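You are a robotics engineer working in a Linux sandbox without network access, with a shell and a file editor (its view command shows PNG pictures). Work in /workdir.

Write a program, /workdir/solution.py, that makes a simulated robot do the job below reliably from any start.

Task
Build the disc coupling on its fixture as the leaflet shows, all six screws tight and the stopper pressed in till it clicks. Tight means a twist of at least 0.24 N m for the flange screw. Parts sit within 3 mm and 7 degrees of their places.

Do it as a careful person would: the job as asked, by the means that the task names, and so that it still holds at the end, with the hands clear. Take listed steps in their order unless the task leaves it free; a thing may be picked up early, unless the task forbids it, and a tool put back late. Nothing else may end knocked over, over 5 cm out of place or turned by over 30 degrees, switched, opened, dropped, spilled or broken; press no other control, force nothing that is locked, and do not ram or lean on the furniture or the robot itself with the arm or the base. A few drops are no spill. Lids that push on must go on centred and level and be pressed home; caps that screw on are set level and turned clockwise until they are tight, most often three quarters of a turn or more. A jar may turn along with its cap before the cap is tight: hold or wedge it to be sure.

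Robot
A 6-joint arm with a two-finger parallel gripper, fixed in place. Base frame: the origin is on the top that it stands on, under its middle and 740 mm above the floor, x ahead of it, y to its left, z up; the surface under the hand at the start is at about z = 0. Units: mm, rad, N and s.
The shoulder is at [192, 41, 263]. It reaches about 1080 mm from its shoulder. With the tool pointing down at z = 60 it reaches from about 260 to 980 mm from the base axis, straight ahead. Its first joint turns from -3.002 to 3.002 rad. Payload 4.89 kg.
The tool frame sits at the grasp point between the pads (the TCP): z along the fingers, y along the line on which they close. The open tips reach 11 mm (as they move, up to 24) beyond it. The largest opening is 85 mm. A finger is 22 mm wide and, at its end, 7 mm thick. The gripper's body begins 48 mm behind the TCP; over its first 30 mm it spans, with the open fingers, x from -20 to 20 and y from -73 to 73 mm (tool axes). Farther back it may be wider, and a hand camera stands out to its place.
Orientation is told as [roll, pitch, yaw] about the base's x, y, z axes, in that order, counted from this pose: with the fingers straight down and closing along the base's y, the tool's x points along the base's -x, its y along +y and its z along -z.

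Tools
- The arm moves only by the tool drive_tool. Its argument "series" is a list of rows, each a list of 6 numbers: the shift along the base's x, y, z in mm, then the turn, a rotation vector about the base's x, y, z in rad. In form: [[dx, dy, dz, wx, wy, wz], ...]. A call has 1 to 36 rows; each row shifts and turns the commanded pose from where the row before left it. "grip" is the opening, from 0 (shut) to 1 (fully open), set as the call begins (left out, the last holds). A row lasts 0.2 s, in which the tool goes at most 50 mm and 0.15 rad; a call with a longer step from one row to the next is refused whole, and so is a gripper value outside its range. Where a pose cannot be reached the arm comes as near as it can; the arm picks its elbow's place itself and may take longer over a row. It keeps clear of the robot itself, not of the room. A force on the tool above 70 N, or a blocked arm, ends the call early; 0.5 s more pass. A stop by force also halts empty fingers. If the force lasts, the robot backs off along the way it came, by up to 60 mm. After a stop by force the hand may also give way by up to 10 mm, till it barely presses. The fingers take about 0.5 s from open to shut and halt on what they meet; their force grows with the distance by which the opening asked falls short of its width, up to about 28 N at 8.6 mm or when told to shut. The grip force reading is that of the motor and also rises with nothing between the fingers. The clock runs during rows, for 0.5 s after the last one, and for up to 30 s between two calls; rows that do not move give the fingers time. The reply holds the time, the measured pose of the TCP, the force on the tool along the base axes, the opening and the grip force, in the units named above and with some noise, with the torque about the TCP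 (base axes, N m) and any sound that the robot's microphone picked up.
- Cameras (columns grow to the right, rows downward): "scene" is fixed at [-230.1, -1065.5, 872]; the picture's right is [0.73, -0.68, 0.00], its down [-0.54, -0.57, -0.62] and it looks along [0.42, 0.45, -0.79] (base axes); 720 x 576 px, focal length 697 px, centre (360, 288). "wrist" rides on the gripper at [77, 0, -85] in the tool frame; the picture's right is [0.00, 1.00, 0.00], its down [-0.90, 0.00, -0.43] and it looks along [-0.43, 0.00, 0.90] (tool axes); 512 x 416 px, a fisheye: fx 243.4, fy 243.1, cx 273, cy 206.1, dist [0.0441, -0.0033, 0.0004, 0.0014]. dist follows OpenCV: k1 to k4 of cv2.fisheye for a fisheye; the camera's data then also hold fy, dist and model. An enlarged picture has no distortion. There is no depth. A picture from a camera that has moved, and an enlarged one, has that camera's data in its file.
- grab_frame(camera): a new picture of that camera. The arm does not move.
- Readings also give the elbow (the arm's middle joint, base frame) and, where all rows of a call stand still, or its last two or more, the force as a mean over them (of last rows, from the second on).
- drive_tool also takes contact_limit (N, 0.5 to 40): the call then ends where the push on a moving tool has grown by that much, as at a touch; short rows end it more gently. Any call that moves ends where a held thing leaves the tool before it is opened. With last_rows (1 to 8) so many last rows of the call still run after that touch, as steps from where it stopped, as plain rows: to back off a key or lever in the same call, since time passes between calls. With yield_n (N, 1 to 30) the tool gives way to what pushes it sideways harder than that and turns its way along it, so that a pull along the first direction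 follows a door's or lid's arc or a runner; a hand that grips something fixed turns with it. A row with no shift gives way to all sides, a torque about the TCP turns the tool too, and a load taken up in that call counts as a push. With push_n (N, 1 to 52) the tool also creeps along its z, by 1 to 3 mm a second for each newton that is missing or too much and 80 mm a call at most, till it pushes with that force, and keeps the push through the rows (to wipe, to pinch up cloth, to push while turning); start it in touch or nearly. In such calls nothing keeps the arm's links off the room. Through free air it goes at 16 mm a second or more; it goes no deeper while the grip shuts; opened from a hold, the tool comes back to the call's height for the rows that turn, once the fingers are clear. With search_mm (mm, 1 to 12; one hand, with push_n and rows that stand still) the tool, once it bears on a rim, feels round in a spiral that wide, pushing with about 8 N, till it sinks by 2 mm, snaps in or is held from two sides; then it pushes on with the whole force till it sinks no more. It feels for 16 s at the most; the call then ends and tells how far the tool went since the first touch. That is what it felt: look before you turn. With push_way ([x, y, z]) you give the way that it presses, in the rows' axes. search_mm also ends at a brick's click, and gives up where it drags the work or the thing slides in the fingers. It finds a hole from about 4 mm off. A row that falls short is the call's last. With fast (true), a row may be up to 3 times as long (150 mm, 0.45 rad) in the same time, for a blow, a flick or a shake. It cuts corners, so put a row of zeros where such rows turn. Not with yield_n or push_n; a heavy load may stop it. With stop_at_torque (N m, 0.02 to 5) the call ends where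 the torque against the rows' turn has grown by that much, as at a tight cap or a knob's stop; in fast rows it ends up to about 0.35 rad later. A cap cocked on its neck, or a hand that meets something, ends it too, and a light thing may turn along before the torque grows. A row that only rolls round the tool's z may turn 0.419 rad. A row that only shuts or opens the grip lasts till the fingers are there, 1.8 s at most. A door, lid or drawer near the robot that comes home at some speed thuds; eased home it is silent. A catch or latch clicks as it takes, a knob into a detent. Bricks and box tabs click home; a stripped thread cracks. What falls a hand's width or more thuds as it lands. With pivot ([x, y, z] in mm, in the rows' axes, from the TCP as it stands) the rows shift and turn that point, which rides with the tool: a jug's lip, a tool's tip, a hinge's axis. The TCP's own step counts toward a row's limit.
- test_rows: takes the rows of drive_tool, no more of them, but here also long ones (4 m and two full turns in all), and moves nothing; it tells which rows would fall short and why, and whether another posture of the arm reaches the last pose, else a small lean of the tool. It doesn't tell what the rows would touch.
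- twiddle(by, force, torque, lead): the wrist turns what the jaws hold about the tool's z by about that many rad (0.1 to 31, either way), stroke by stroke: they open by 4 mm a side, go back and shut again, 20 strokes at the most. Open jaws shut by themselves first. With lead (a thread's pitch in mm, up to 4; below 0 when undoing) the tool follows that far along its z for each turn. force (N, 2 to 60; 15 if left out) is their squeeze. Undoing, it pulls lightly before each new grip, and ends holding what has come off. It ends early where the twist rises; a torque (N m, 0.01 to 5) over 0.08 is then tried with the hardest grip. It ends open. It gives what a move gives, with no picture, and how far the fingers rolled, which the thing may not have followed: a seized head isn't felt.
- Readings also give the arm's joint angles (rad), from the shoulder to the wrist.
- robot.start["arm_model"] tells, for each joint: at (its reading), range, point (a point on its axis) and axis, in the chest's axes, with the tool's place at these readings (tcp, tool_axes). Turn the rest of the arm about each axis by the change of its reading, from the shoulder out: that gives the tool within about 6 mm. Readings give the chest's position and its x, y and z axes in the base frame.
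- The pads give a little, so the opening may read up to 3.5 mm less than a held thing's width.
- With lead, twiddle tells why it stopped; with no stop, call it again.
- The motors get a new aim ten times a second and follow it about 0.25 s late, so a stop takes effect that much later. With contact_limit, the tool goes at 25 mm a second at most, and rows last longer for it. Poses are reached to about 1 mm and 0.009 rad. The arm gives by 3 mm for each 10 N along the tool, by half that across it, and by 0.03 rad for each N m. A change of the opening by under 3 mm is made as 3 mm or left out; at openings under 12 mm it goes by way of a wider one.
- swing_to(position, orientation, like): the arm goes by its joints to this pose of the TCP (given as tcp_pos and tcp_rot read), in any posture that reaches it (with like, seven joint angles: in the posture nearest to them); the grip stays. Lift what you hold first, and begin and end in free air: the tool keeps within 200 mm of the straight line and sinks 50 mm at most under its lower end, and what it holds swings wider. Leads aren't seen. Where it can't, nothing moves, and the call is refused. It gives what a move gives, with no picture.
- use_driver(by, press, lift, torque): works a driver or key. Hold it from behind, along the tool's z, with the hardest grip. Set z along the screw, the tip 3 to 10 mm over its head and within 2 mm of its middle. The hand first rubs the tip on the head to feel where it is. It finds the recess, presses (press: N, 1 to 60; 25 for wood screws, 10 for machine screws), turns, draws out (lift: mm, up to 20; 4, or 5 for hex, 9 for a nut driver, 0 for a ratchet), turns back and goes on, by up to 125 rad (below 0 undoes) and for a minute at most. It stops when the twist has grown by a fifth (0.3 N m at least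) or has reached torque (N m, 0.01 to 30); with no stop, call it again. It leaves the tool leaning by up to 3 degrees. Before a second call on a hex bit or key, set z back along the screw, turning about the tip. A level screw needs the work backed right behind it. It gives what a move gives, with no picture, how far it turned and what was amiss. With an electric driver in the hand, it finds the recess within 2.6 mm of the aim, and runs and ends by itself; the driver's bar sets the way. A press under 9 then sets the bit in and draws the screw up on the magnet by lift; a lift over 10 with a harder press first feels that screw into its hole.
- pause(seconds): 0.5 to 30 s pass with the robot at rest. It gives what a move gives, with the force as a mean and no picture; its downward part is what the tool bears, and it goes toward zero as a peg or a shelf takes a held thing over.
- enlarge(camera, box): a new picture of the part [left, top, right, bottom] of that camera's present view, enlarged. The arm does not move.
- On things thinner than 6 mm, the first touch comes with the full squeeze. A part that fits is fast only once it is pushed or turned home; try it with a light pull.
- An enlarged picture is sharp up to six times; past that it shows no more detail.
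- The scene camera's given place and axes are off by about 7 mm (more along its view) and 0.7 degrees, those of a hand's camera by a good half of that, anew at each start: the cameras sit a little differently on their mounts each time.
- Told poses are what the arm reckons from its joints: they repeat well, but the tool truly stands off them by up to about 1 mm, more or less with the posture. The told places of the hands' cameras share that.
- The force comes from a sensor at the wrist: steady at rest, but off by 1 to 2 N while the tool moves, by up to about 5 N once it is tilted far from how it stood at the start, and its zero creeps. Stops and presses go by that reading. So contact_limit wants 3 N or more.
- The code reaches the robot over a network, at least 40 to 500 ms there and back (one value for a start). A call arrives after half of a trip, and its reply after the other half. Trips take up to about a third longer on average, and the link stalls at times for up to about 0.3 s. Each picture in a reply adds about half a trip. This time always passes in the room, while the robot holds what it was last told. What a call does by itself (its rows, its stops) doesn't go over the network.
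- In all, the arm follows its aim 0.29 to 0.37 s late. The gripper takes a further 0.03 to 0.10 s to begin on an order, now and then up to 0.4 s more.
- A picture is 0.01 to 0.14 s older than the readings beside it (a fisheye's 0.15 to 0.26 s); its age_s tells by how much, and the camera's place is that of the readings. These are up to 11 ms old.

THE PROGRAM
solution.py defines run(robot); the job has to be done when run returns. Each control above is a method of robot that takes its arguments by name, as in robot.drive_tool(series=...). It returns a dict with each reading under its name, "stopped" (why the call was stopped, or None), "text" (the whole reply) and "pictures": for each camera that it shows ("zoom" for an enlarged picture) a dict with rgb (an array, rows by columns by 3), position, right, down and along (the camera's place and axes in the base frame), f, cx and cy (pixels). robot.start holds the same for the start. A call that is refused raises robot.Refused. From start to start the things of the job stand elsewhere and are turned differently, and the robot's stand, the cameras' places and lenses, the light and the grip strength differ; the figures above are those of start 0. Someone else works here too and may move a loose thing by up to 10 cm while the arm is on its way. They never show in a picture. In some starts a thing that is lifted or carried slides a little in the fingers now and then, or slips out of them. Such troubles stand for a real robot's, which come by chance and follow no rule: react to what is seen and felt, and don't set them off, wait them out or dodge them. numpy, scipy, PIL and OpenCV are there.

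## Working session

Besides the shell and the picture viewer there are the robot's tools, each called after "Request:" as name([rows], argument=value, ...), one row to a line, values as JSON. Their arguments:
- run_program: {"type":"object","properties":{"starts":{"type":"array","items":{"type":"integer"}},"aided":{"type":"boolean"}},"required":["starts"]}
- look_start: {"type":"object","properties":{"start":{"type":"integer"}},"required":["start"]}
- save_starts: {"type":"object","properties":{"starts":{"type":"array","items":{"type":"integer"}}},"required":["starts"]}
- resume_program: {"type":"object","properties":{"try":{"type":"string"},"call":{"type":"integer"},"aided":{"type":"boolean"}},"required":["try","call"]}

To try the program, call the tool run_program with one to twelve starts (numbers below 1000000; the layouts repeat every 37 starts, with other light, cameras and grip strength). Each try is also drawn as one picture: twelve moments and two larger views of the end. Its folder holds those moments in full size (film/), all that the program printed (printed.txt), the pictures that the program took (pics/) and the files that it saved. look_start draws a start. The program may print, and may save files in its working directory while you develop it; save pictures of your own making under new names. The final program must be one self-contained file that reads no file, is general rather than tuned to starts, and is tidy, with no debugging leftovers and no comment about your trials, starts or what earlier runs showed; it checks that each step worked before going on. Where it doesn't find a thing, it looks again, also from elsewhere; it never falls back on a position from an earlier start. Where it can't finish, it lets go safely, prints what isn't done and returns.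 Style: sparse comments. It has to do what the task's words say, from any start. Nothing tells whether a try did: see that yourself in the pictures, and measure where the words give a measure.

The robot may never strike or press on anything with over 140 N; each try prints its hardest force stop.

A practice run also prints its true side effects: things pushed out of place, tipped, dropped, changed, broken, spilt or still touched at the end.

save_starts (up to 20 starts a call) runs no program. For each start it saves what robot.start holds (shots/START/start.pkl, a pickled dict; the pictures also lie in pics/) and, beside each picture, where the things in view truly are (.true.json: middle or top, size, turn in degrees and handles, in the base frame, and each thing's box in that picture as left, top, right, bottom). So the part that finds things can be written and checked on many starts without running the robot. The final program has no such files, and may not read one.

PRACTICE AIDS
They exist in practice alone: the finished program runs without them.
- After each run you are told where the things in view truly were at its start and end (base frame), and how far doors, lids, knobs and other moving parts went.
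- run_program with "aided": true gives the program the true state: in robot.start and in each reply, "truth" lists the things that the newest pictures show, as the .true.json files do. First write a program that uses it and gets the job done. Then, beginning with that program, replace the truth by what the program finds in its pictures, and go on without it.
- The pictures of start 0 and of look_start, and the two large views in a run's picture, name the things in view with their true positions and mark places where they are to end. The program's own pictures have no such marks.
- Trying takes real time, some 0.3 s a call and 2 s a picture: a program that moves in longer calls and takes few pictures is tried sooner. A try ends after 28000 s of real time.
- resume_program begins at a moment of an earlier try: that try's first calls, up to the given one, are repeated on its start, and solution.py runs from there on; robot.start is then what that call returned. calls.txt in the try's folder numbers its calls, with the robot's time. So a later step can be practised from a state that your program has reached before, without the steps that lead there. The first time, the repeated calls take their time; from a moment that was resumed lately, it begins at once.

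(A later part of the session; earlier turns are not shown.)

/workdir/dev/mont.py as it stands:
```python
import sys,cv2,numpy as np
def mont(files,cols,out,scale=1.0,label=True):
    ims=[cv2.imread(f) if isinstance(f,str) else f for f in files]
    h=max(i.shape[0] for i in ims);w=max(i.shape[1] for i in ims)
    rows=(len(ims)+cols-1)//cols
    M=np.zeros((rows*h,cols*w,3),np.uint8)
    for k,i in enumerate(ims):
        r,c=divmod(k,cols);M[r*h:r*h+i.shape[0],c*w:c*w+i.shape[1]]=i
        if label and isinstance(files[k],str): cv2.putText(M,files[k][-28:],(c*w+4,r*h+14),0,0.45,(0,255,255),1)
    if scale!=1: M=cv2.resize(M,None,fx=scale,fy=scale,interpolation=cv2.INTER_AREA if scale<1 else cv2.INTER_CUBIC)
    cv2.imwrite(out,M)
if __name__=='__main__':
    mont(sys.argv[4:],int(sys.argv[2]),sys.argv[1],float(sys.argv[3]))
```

View /workdir/v/a.png

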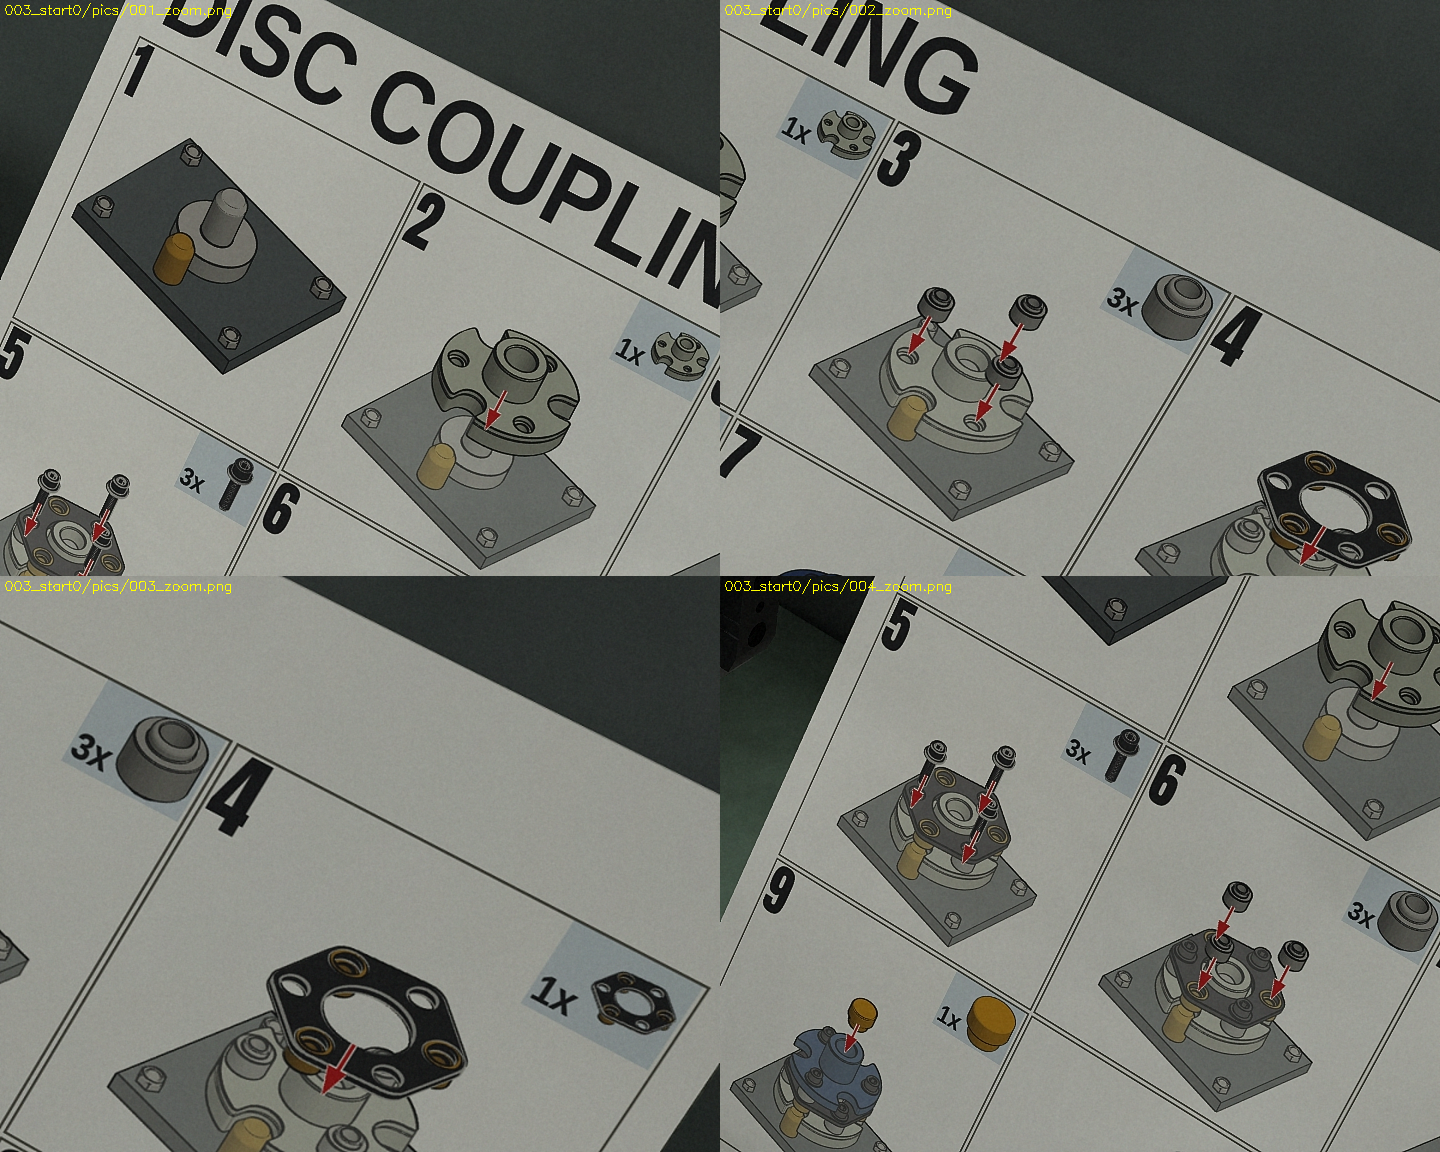

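View /workdir/v/b.png

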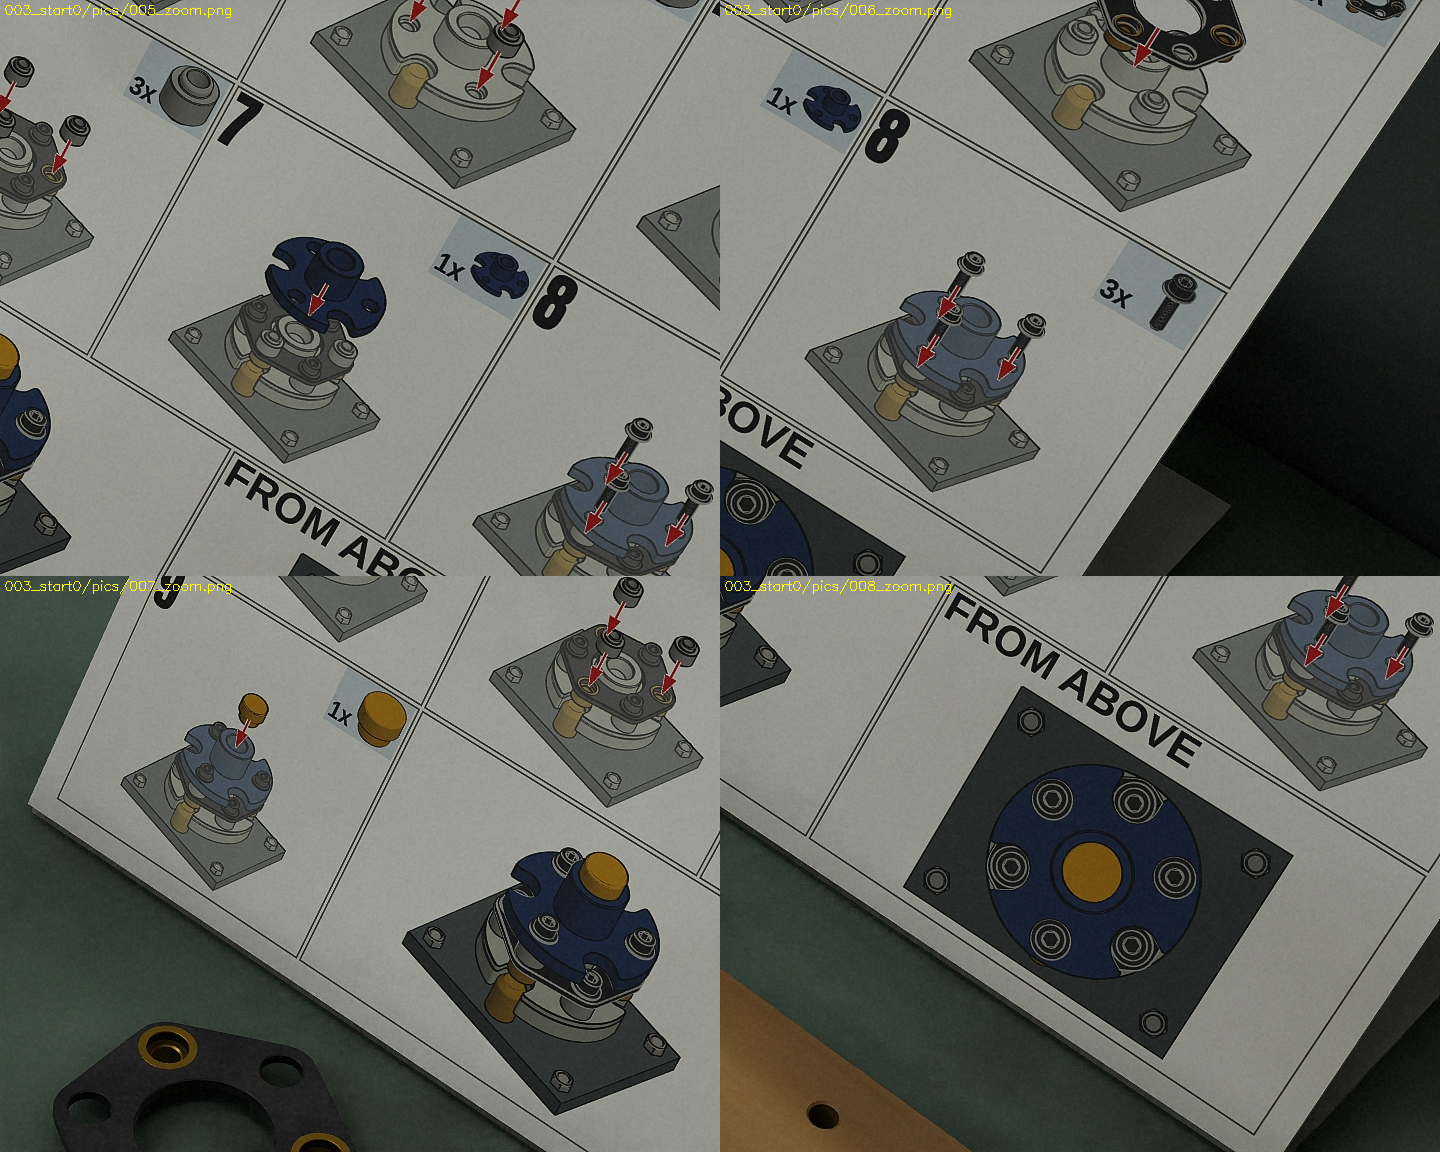

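View /workdir/v/c.png

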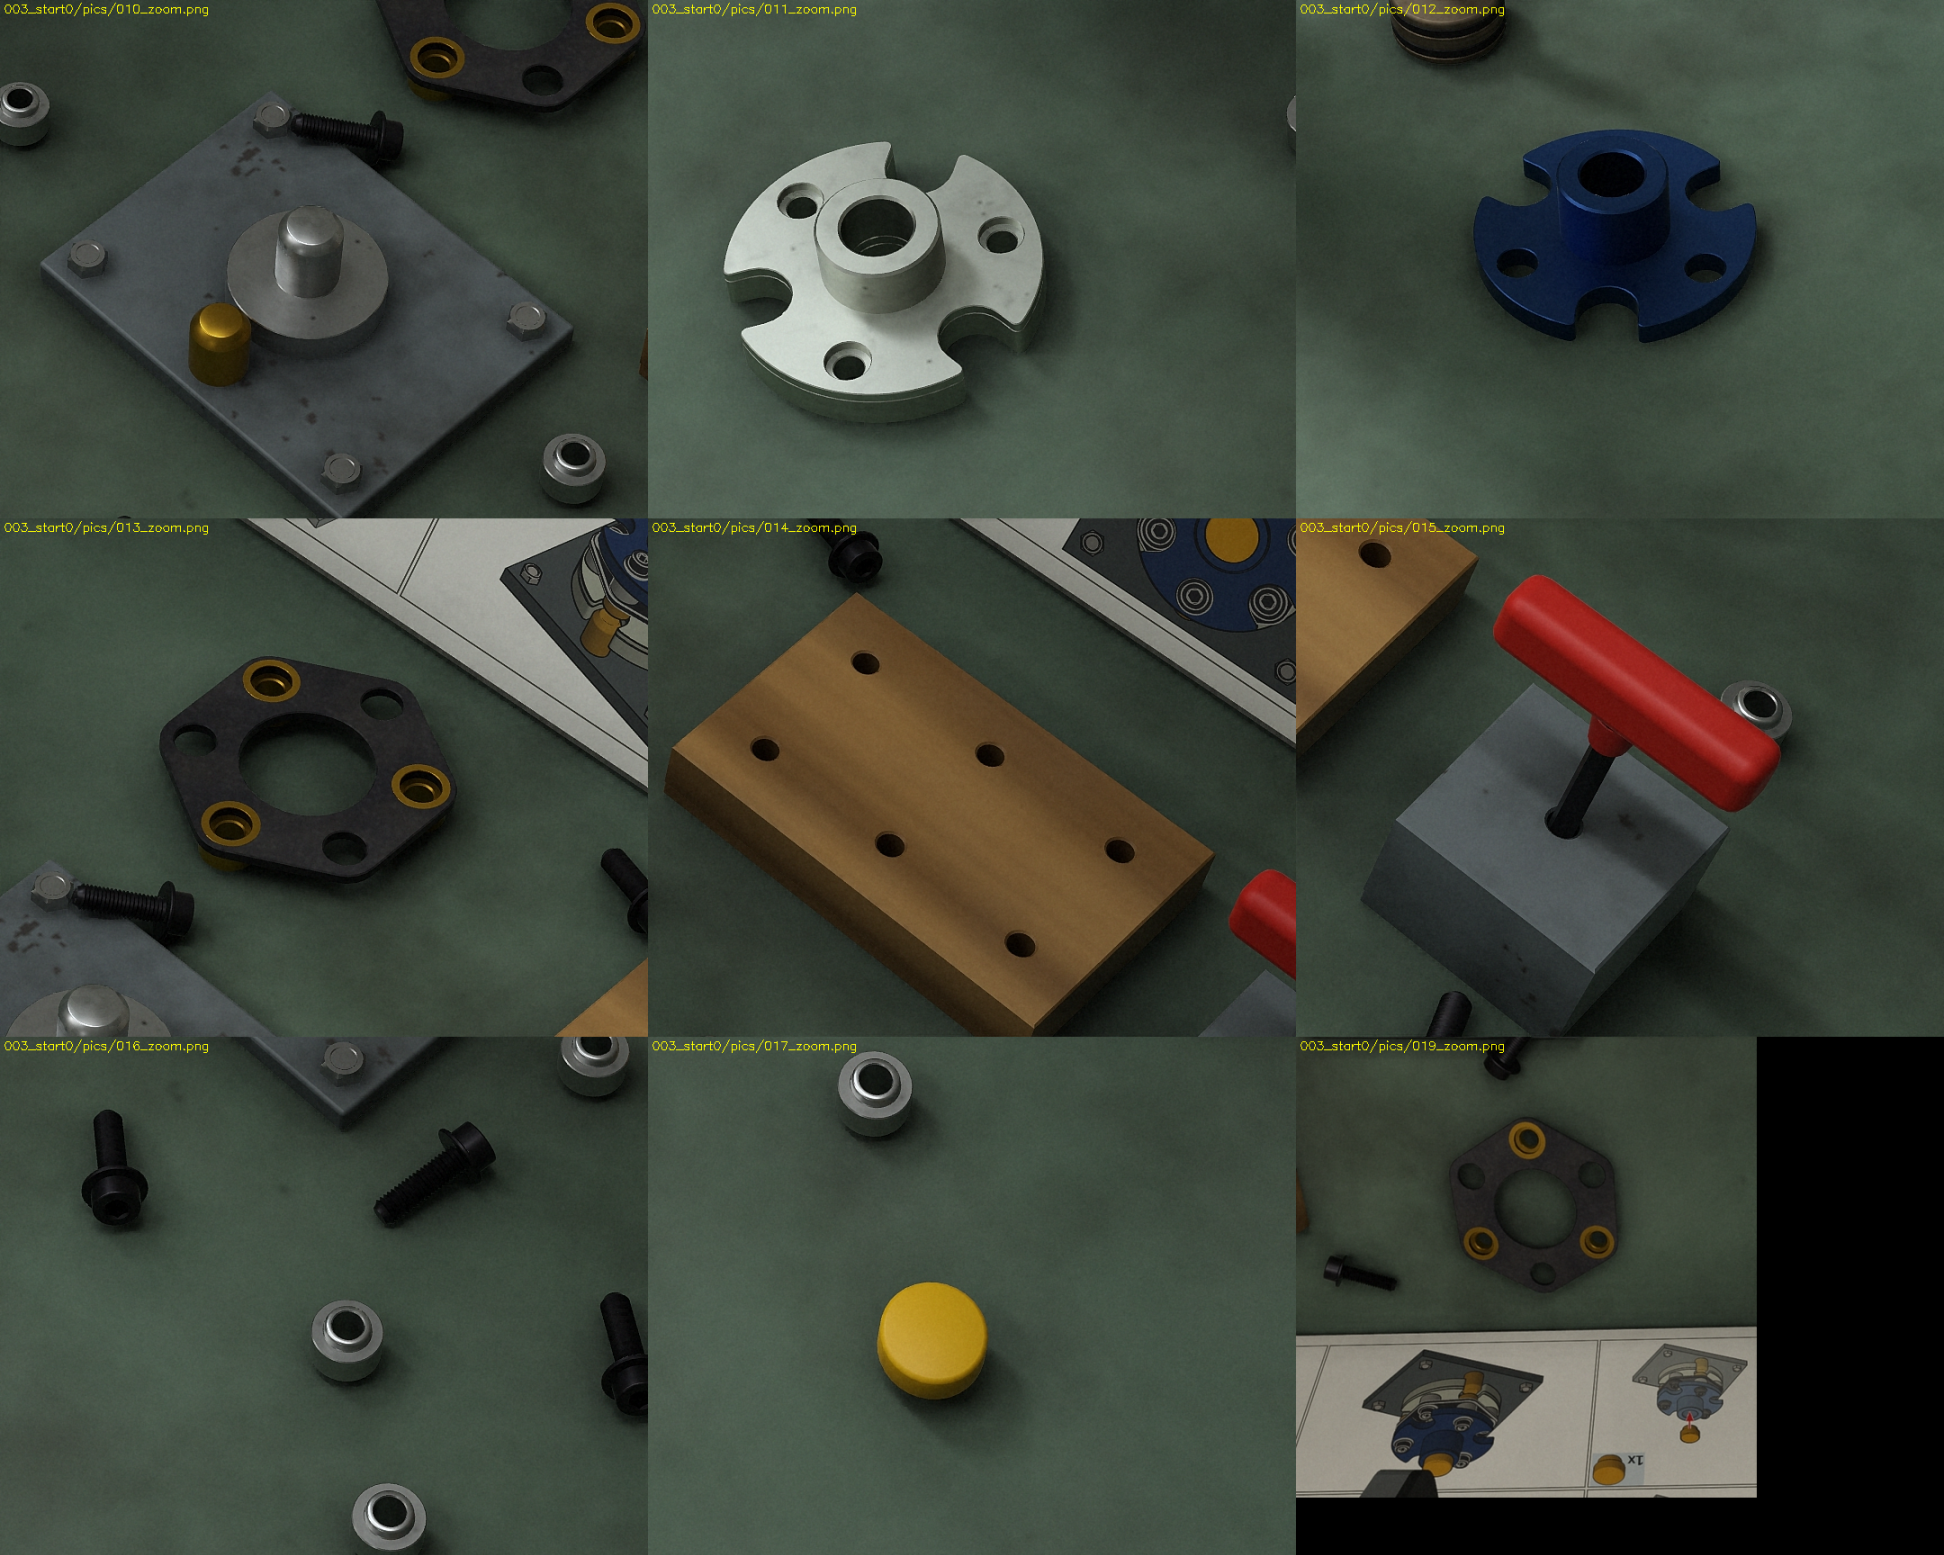

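```bash
cd /workdir; python3 - <<'E'
import json,pickle,numpy as np,os
for s in range(37):
    d=pickle.load(open(f'/workdir/shots/{s}/start.pkl','rb'))
    T={}
    for c in('scene','wrist'):
        for t in json.load(open(f'/workdir/shots/{s}/pics/000_{c}.true.json'))['things']:
            T[(t['name'],tuple(t['centre']))]=t
    names=[k[0] for k in T]
    g=lambda n:[ [int(v) for v in t['centre']+[t['yaw']]] for k,t in T.items() if k[0]==n]
    P=np.array([k[1] for k in T])
    print(s,np.round(d['tcp_pos']).astype(int),d['tcp_rot'],np.round(d['pictures']['scene']['position']).astype(int),len(T),g('thick lobed hub'),g('flex disc'),g('thin lobed hub'),P.min(0)[:2],P.max(0)[:2],int(np.hypot(P[:,0],P[:,1]).max()),set(names)-{'thick lobed hub','flex disc','thin lobed hub','spacer bush','flange screw','bore stopper'} or '',sorted(set(t['tilt'] for t in T.values())))
print(list(d.keys()))
for s in range(0,37,4):
    d=pickle.load(open(f'/workdir/shots/{s}/start.pkl','rb'))
    w=d['pictures']['wrist'];print(s,d['chest position'],{k:v for k,v in w.items() if k!='rgb'},d['pictures']['scene']['f'],d['joint angles'])
E
```

```text
0 [ 366 -525  294] [0.0, 0.0, 0.0] [ -230 -1066   872] 16 [[115, -493, 16, -115]] [[394, -613, 6, -89]] [[322, -387, 16, 75]] [  89. -951.] [ 432. -387.] 1042  [0, 78, 105]
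1 [ 262 -558  284] [0.0, 0.0, 0.002] [ 29  88 622] 16 [[258, -470, 16, -11]] [[392, -571, 6, 44]] [[389, -426, 16, 60]] [  63. -925.] [ 494. -426.] 1018  [0, 78]
2 [ 362 -277  299] [0.003, 0.0, 0.002] [  56 -581 1054] 16 [[226, -382, 16, -142]] [[372, -579, 6, -105]] [[376, -458, 16, -92]] [  14. -910.] [ 435. -382.] 951  [0, 78]
3 [585 -91 296] [0.0, 0.0, 0.0] [ 492 -483 1040] 16 [[339, -228, 16, 112]] [[637, -122, 6, -62]] [[508, -72, 16, -47]] [ 339. -580.] [925. -72.] 977  [0, 78]
4 [-359 -688  442] [0.0, 0.0, 0.0] [-122 -512 1120] 16 [[174, -445, 16, -86]] [[299, -545, 6, -157]] [[379, -396, 16, 100]] [   8. -905.] [ 379. -396.] 906  [0, 78]
5 [ 244 -460  267] [0.0, 0.0, -0.002] [  66 -867  972] 16 [[139, -321, 16, -57]] [[391, -525, 6, -84]] [[357, -315, 16, -42]] [  49. -840.] [ 443. -315.] 919  [0, 78]
6 [ 357 -537  347] [0.0, 0.0, 0.0] [-236 -955  837] 16 [[142, -374, 16, -5]] [[331, -509, 6, -163]] [[242, -257, 16, -174]] [  25. -868.] [ 407. -257.] 903  [0, 78]
7 [ 188 -593  328] [0.002, 0.0, -0.002] [-108 -270  679] 16 [[416, -292, 16, -152]] [[760, -267, 6, -50]] [[608, -114, 16, 148]] [ 416. -722.] [ 962. -114.] 1079  [0, 78]
8 [ 325 -354  349] [-0.002, 0.002, 0.002] [ -350 -1075   783] 16 [[153, -469, 16, -159]] [[377, -598, 6, 180]] [[321, -395, 16, -118]] [  -1. -933.] [ 386. -395.] 942  [0, 78]
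9 [  58 -599  344] [0.001, 0.0, 0.0] [-94 117 608] 16 [[191, -444, 16, -40]] [[391, -526, 6, -84]] [[320, -351, 16, -89]] [  57. -878.] [ 416. -351.] 949  [0, 78]
10 [ 414 -281  272] [0.0, 0.0, 0.0] [ 694 -591  979] 16 [[443, -196, 16, 97]] [[693, -110, 6, -50]] [[456, -11, 16, 140]] [ 443. -541.] [918. -11.] 977  [0, 78]
11 [ 107 -604  253] [0.0, 0.0, 0.0] [-304  242  923] 16 [[82, -402, 16, -68]] [[324, -610, 6, -79]] [[318, -440, 16, -86]] [ -28. -929.] [ 392. -402.] 950  [0, 78]
12 [-119 -766  302] [0.0, 0.0, 0.002] [-316 -122  656] 16 [[162, -417, 16, -2]] [[345, -625, 6, -90]] [[344, -464, 16, 158]] [  28. -970.] [ 398. -417.] 975  [0, 78, 110]
13 [ 314 -516  360] [0.0, 0.0, 0.0] [ -3 128 604] 16 [[100, -400, 16, -41]] [[364, -556, 6, -152]] [[332, -386, 16, 26]] [ 100. -839.] [ 441. -386.] 922  [0, 78, 99]
14 [ 274 -490  254] [0.0, 0.0, 0.0] [ -349 -1022   758] 16 [[157, -380, 16, 76]] [[362, -553, 6, 176]] [[286, -389, 16, -76]] [ -19. -820.] [ 362. -380.] 860  [0, 78]
15 [ 472 -182  346] [-0.002, 0.0, 0.002] [-41  12 865] 16 [[209, -492, 16, 174]] [[415, -650, 6, 88]] [[388, -422, 16, 20]] [  82. -925.] [ 441. -422.] 1014  [0, 78]
16 [541   9 293] [0.0, 0.0, 0.002] [ 532 -818  871] 16 [[426, -110, 16, -44]] [[614, -100, 6, -81]] [[501, -4, 16, 167]] [ 297. -400.] [848.  72.] 870  [0, 78]
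17 [ -76 -772  276] [-0.002, 0.0, 0.003] [  -71 -1041   855] 16 [[79, -412, 16, -81]] [[371, -580, 6, 51]] [[249, -330, 16, -166]] [  79. -874.] [ 441. -330.] 891  [0, 77, 78]
18 [ 371 -221  260] [0.0, 0.002, 0.002] [-292 -994  849] 16 [[55, -539, 16, -163]] [[384, -603, 6, 14]] [[296, -404, 16, -76]] [  55. -874.] [ 462. -404.] 964  [0, 78]
19 [ 445 -354  309] [0.0, 0.0, 0.0] [-124 -400  669] 16 [[411, -238, 16, 150]] [[686, -198, 6, -45]] [[496, -106, 16, 47]] [ 411. -568.] [949. -75.] 1039  [0, 78]
20 [-262 -730  442] [0.0, 0.0, 0.0] [-187 -586 1058] 16 [[210, -491, 16, 67]] [[321, -629, 6, -91]] [[347, -446, 16, 106]] [  34. -970.] [ 392. -446.] 1018  [0, 78, 98]
21 [ 204 -416  279] [0.002, 0.0, 0.0] [ 661 -854  889] 16 [[367, -192, 16, 131]] [[620, -116, 6, -44]] [[543, -2, 16, -127]] [ 367. -545.] [948.  -2.] 1029  [0, 78]
22 [  90 -480  332] [-0.002, 0.0, 0.0] [ -250 -1001   836] 16 [[130, -433, 16, 180]] [[315, -531, 6, -68]] [[302, -358, 16, 100]] [  22. -898.] [ 402. -358.] 948  [0, 78]
23 [ 315 -500  345] [0.0, 0.0, 0.0] [ 27 143 633] 16 [[91, -385, 16, -147]] [[354, -553, 7, 91]] [[401, -306, 16, 32]] [  49. -928.] [ 436. -306.] 956  [0, 1, 78]
24 [-337 -699  443] [0.0, 0.002, -0.002] [ -327 -1008   988] 16 [[128, -502, 16, -36]] [[302, -330, 6, -80]] [[386, -466, 16, -64]] [  21. -919.] [ 442. -330.] 978  [0, 78]
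25 [ 415 -324  258] [0.0, 0.002, 0.0] [ 513 -498 1042] 16 [[300, -184, 16, 16]] [[683, -133, 6, 126]] [[526, -75, 16, -35]] [ 300. -526.] [804. -14.] 960  [0, 78]
26 [ 474 -246  266] [0.0, 0.0, 0.0] [ 454 -916  854] 16 [[304, -190, 16, -31]] [[512, -88, 7, 30]] [[377, 49, 16, 31]] [ 304. -532.] [854.  49.] 911  [0, 1, 78]
27 [  42 -527  275] [-0.002, 0.0, 0.0] [-235 -900 1300] 16 [[231, -468, 16, -84]] [[397, -470, 6, 141]] [[139, -720, 16, -100]] [  35. -962.] [ 450. -468.] 1015  [0, 78]
28 [ 529 -188  347] [0.0, 0.0, 0.0] [ 745 -828  844] 16 [[402, -235, 16, -135]] [[644, -157, 6, -49]] [[485, -128, 16, -98]] [ 402. -577.] [ 885. -128.] 981  [0, 78]
29 [175 482 313] [-0.002, 0.0, 0.0] [ 228 -141  684] 16 [[352, 464, 16, 30]] [[150, 683, 6, -7]] [[77, 398, 16, 170]] [ 49. 398.] [507. 871.] 992  [0, 78, 107]
30 [583  34 309] [0.0, 0.0, 0.0] [-46 -19 721] 16 [[361, -204, 16, -142]] [[717, -231, 6, -38]] [[580, -108, 16, -10]] [ 361. -653.] [ 913. -108.] 1051  [0, 78, 101]
31 [ 293 -396  264] [-0.002, 0.0, 0.002] [-116  168  654] 16 [[181, -273, 16, 138]] [[322, -375, 6, -179]] [[351, -243, 16, -95]] [   9. -818.] [ 450. -243.] 824  [0, 78]
32 [ 376 -240  263] [0.0, 0.0, 0.0] [ -191 -1013   831] 16 [[145, -338, 16, -101]] [[324, -615, 6, -114]] [[316, -385, 16, -167]] [  27. -901.] [ 393. -338.] 905  [0, 78]
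33 [ 248 -394  288] [0.0, -0.002, 0.0] [-154 -965  849] 16 [[342, -405, 16, -58]] [[5, -577, 6, 31]] [[341, -230, 16, 156]] [   5. -847.] [ 396. -230.] 866  [0, 78]
34 [ 144 -614  303] [0.002, 0.0, -0.002] [ 500 -583 1039] 16 [[314, -248, 16, -144]] [[604, -134, 6, 124]] [[384, 41, 16, -95]] [ 314. -558.] [797.  41.] 892  [0, 78]
35 [ -18 -560  269] [0.0, 0.0, 0.002] [-92  73 707] 16 [[160, -407, 16, -43]] [[327, -514, 6, -116]] [[338, -368, 16, 35]] [  38. -894.] [ 471. -368.] 939  [0, 78]
36 [ 312 -366  294] [0.002, 0.002, 0.0] [   8 -510  993] 16 [[253, -400, 16, -91]] [[395, -531, 6, -91]] [[402, -357, 16, -45]] [  42. -862.] [ 446. -357.] 934  [0, 78]
['stopped', 'text', 'time', 'tcp_pos', 'tcp_rot', 'contact_force', 'torque', 'width', 'gripper_force', 'joint angles', 'elbow', 'chest position', 'chest axes', 'pictures', 'arm_model']
0 [0.2, -0.0, 262.9] {'position': array([ 288.9, -525.2,  378.7]), 'right': array([ 7.e-04,  1.e+00, -2.e-04]), 'down': array([ 9.025e-01, -5.000e-04,  4.308e-01]), 'along': array([ 4.308e-01, -5.000e-04, -9.025e-01]), 'f': 243.4, 'cx': 273.0, 'cy': 206.1, 'fy': 243.1, 'dist': array([ 0.0441, -0.0033,  0.0004,  0.0014]), 'model': 'fisheye', 'age_s': 0.215} 696.9 [-1.265, 0.297, 0.0, 1.621, 1.918, 1.571, -1.265]
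4 [-0.3, -0.2, 263.0] {'position': array([-436. , -687.2,  526.9]), 'right': array([-8.e-04,  1.e+00, -8.e-04]), 'down': array([9.027e-01, 9.000e-04, 4.303e-01]), 'along': array([ 4.303e-01, -3.000e-04, -9.027e-01]), 'f': 243.4, 'cx': 273.0, 'cy': 206.1, 'fy': 243.1, 'dist': array([ 0.0441, -0.0033,  0.0004,  0.0014]), 'model': 'fisheye', 'age_s': 0.203} 723.1 [-2.286, 0.916, 0.0, 0.229, 1.145, 1.571, -2.285]
8 [-0.1, 0.1, 263.0] {'position': array([ 248. , -353.4,  433.6]), 'right': array([-0.0018,  1.    , -0.0011]), 'down': array([0.9025, 0.0021, 0.4307]), 'along': array([ 4.307e-01, -3.000e-04, -9.025e-01]), 'f': 243.4, 'cx': 273.0, 'cy': 206.1, 'fy': 243.1, 'dist': array([ 0.0441, -0.0033,  0.0004,  0.0014]), 'model': 'fisheye', 'age_s': 0.185} 634.5 [-1.236, -0.14, 0.0, 1.951, 1.812, 1.573, -1.237]
12 [-0.0, -0.1, 263.0] {'position': array([-196.3, -766.4,  387. ]), 'right': array([-0.0012,  1.    ,  0.0014]), 'down': array([9.025e-01, 6.000e-04, 4.308e-01]), 'along': array([ 0.4308,  0.0019, -0.9025]), 'f': 243.4, 'cx': 273.0, 'cy': 206.1, 'fy': 243.1, 'dist': array([ 0.0441, -0.0033,  0.0004,  0.0014]), 'model': 'fisheye', 'age_s': 0.153} 701.0 [-1.972, 0.735, 0.0, 0.922, 1.658, 1.571, -1.972]
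16 [-0.1, 0.0, 263.0] {'position': array([464. ,   8.5, 377.5]), 'right': array([-0.0023,  1.    ,  0.0018]), 'down': array([0.9025, 0.0013, 0.4306]), 'along': array([ 0.4306,  0.0026, -0.9025]), 'f': 243.4, 'cx': 273.0, 'cy': 206.1, 'fy': 243.1, 'dist': array([ 0.0441, -0.0033,  0.0004,  0.0014]), 'model': 'fisheye', 'age_s': 0.196} 673.1 [-0.265, 0.003, 0.0, 1.969, 1.972, 1.569, -0.265]
20 [0.1, -0.1, 263.1] {'position': array([-338.6, -730.2,  526.7]), 'right': array([-1.9e-03,  1.0e+00, -6.0e-04]), 'down': array([0.903 , 0.002 , 0.4298]), 'along': array([ 4.298e-01,  2.000e-04, -9.030e-01]), 'f': 243.4, 'cx': 273.0, 'cy': 206.1, 'fy': 243.1, 'dist': array([ 0.0441, -0.0033,  0.0004,  0.0014]), 'model': 'fisheye', 'age_s': 0.162} 791.3 [-2.154, 0.859, 0.0, 0.337, 1.196, 1.571, -2.155]
24 [0.1, 0.1, 263.1] {'position': array([-413.4, -698.7,  527.8]), 'right': array([ 0.0012,  1.    , -0.0016]), 'down': array([ 9.034e-01, -4.000e-04,  4.290e-01]), 'along': array([ 0.429 , -0.0019, -0.9034]), 'f': 243.4, 'cx': 273.0, 'cy': 206.1, 'fy': 243.1, 'dist': array([ 0.0441, -0.0033,  0.0004,  0.0014]), 'model': 'fisheye', 'age_s': 0.251} 755.2 [-2.255, 0.901, 0.0, 0.257, 1.157, 1.573, -2.253]
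28 [-0.1, 0.0, 263.0] {'position': array([ 452.1, -188.1,  431.9]), 'right': array([ 1.e-04,  1.e+00, -9.e-04]), 'down': array([9.030e-01, 2.000e-04, 4.296e-01]), 'along': array([ 4.296e-01, -8.000e-04, -9.030e-01]), 'f': 243.4, 'cx': 273.0, 'cy': 206.1, 'fy': 243.1, 'dist': array([ 0.0441, -0.0033,  0.0004,  0.0014]), 'model': 'fisheye', 'age_s': 0.237} 679.2 [-0.649, 0.017, 0.0, 1.806, 1.826, 1.571, -0.651]
32 [0.1, -0.0, 263.2] {'position': array([ 298.6, -240.4,  347.4]), 'right': array([-2.5e-03,  1.0e+00,  4.0e-04]), 'down': array([0.9022, 0.0021, 0.4313]), 'along': array([ 0.4313,  0.0015, -0.9022]), 'f': 243.4, 'cx': 273.0, 'cy': 206.1, 'fy': 243.1, 'dist': array([ 0.0441, -0.0033,  0.0004,  0.0014]), 'model': 'fisheye', 'age_s': 0.243} 594.8 [-0.995, -0.182, 0.0, 2.22, 2.037, 1.571, -0.995]
36 [0.0, 0.1, 263.1] {'position': array([ 235.5, -366.8,  378.5]), 'right': array([1.0e-04, 1.0e+00, 1.5e-03]), 'down': array([ 9.030e-01, -8.000e-04,  4.296e-01]), 'along': array([ 0.4296,  0.0013, -0.903 ]), 'f': 243.4, 'cx': 273.0, 'cy': 206.1, 'fy': 243.1, 'dist': array([ 0.0441, -0.0033,  0.0004,  0.0014]), 'model': 'fisheye', 'age_s': 0.234} 635.9 [-1.274, -0.087, 0.0, 2.053, 1.963, 1.573, -1.274]
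```

```bash
cd /workdir; python3 dev/mont.py v/a.png 4 0.68 shots/{13,14,15,16,17,18,19,20,21,22,23,24}/pics/000_scene.png
python3 dev/mont.py v/b.png 4 0.68 shots/{25,26,27,28,29,30,31,32,33,34,35,36}/pics/000_scene.png
python3 dev/mont.py v/c.png 4 0.9 shots/{1,2,3,4,7,12,16,21,27,29,30,33}/pics/000_wrist.png
```

```text
(no output)
```

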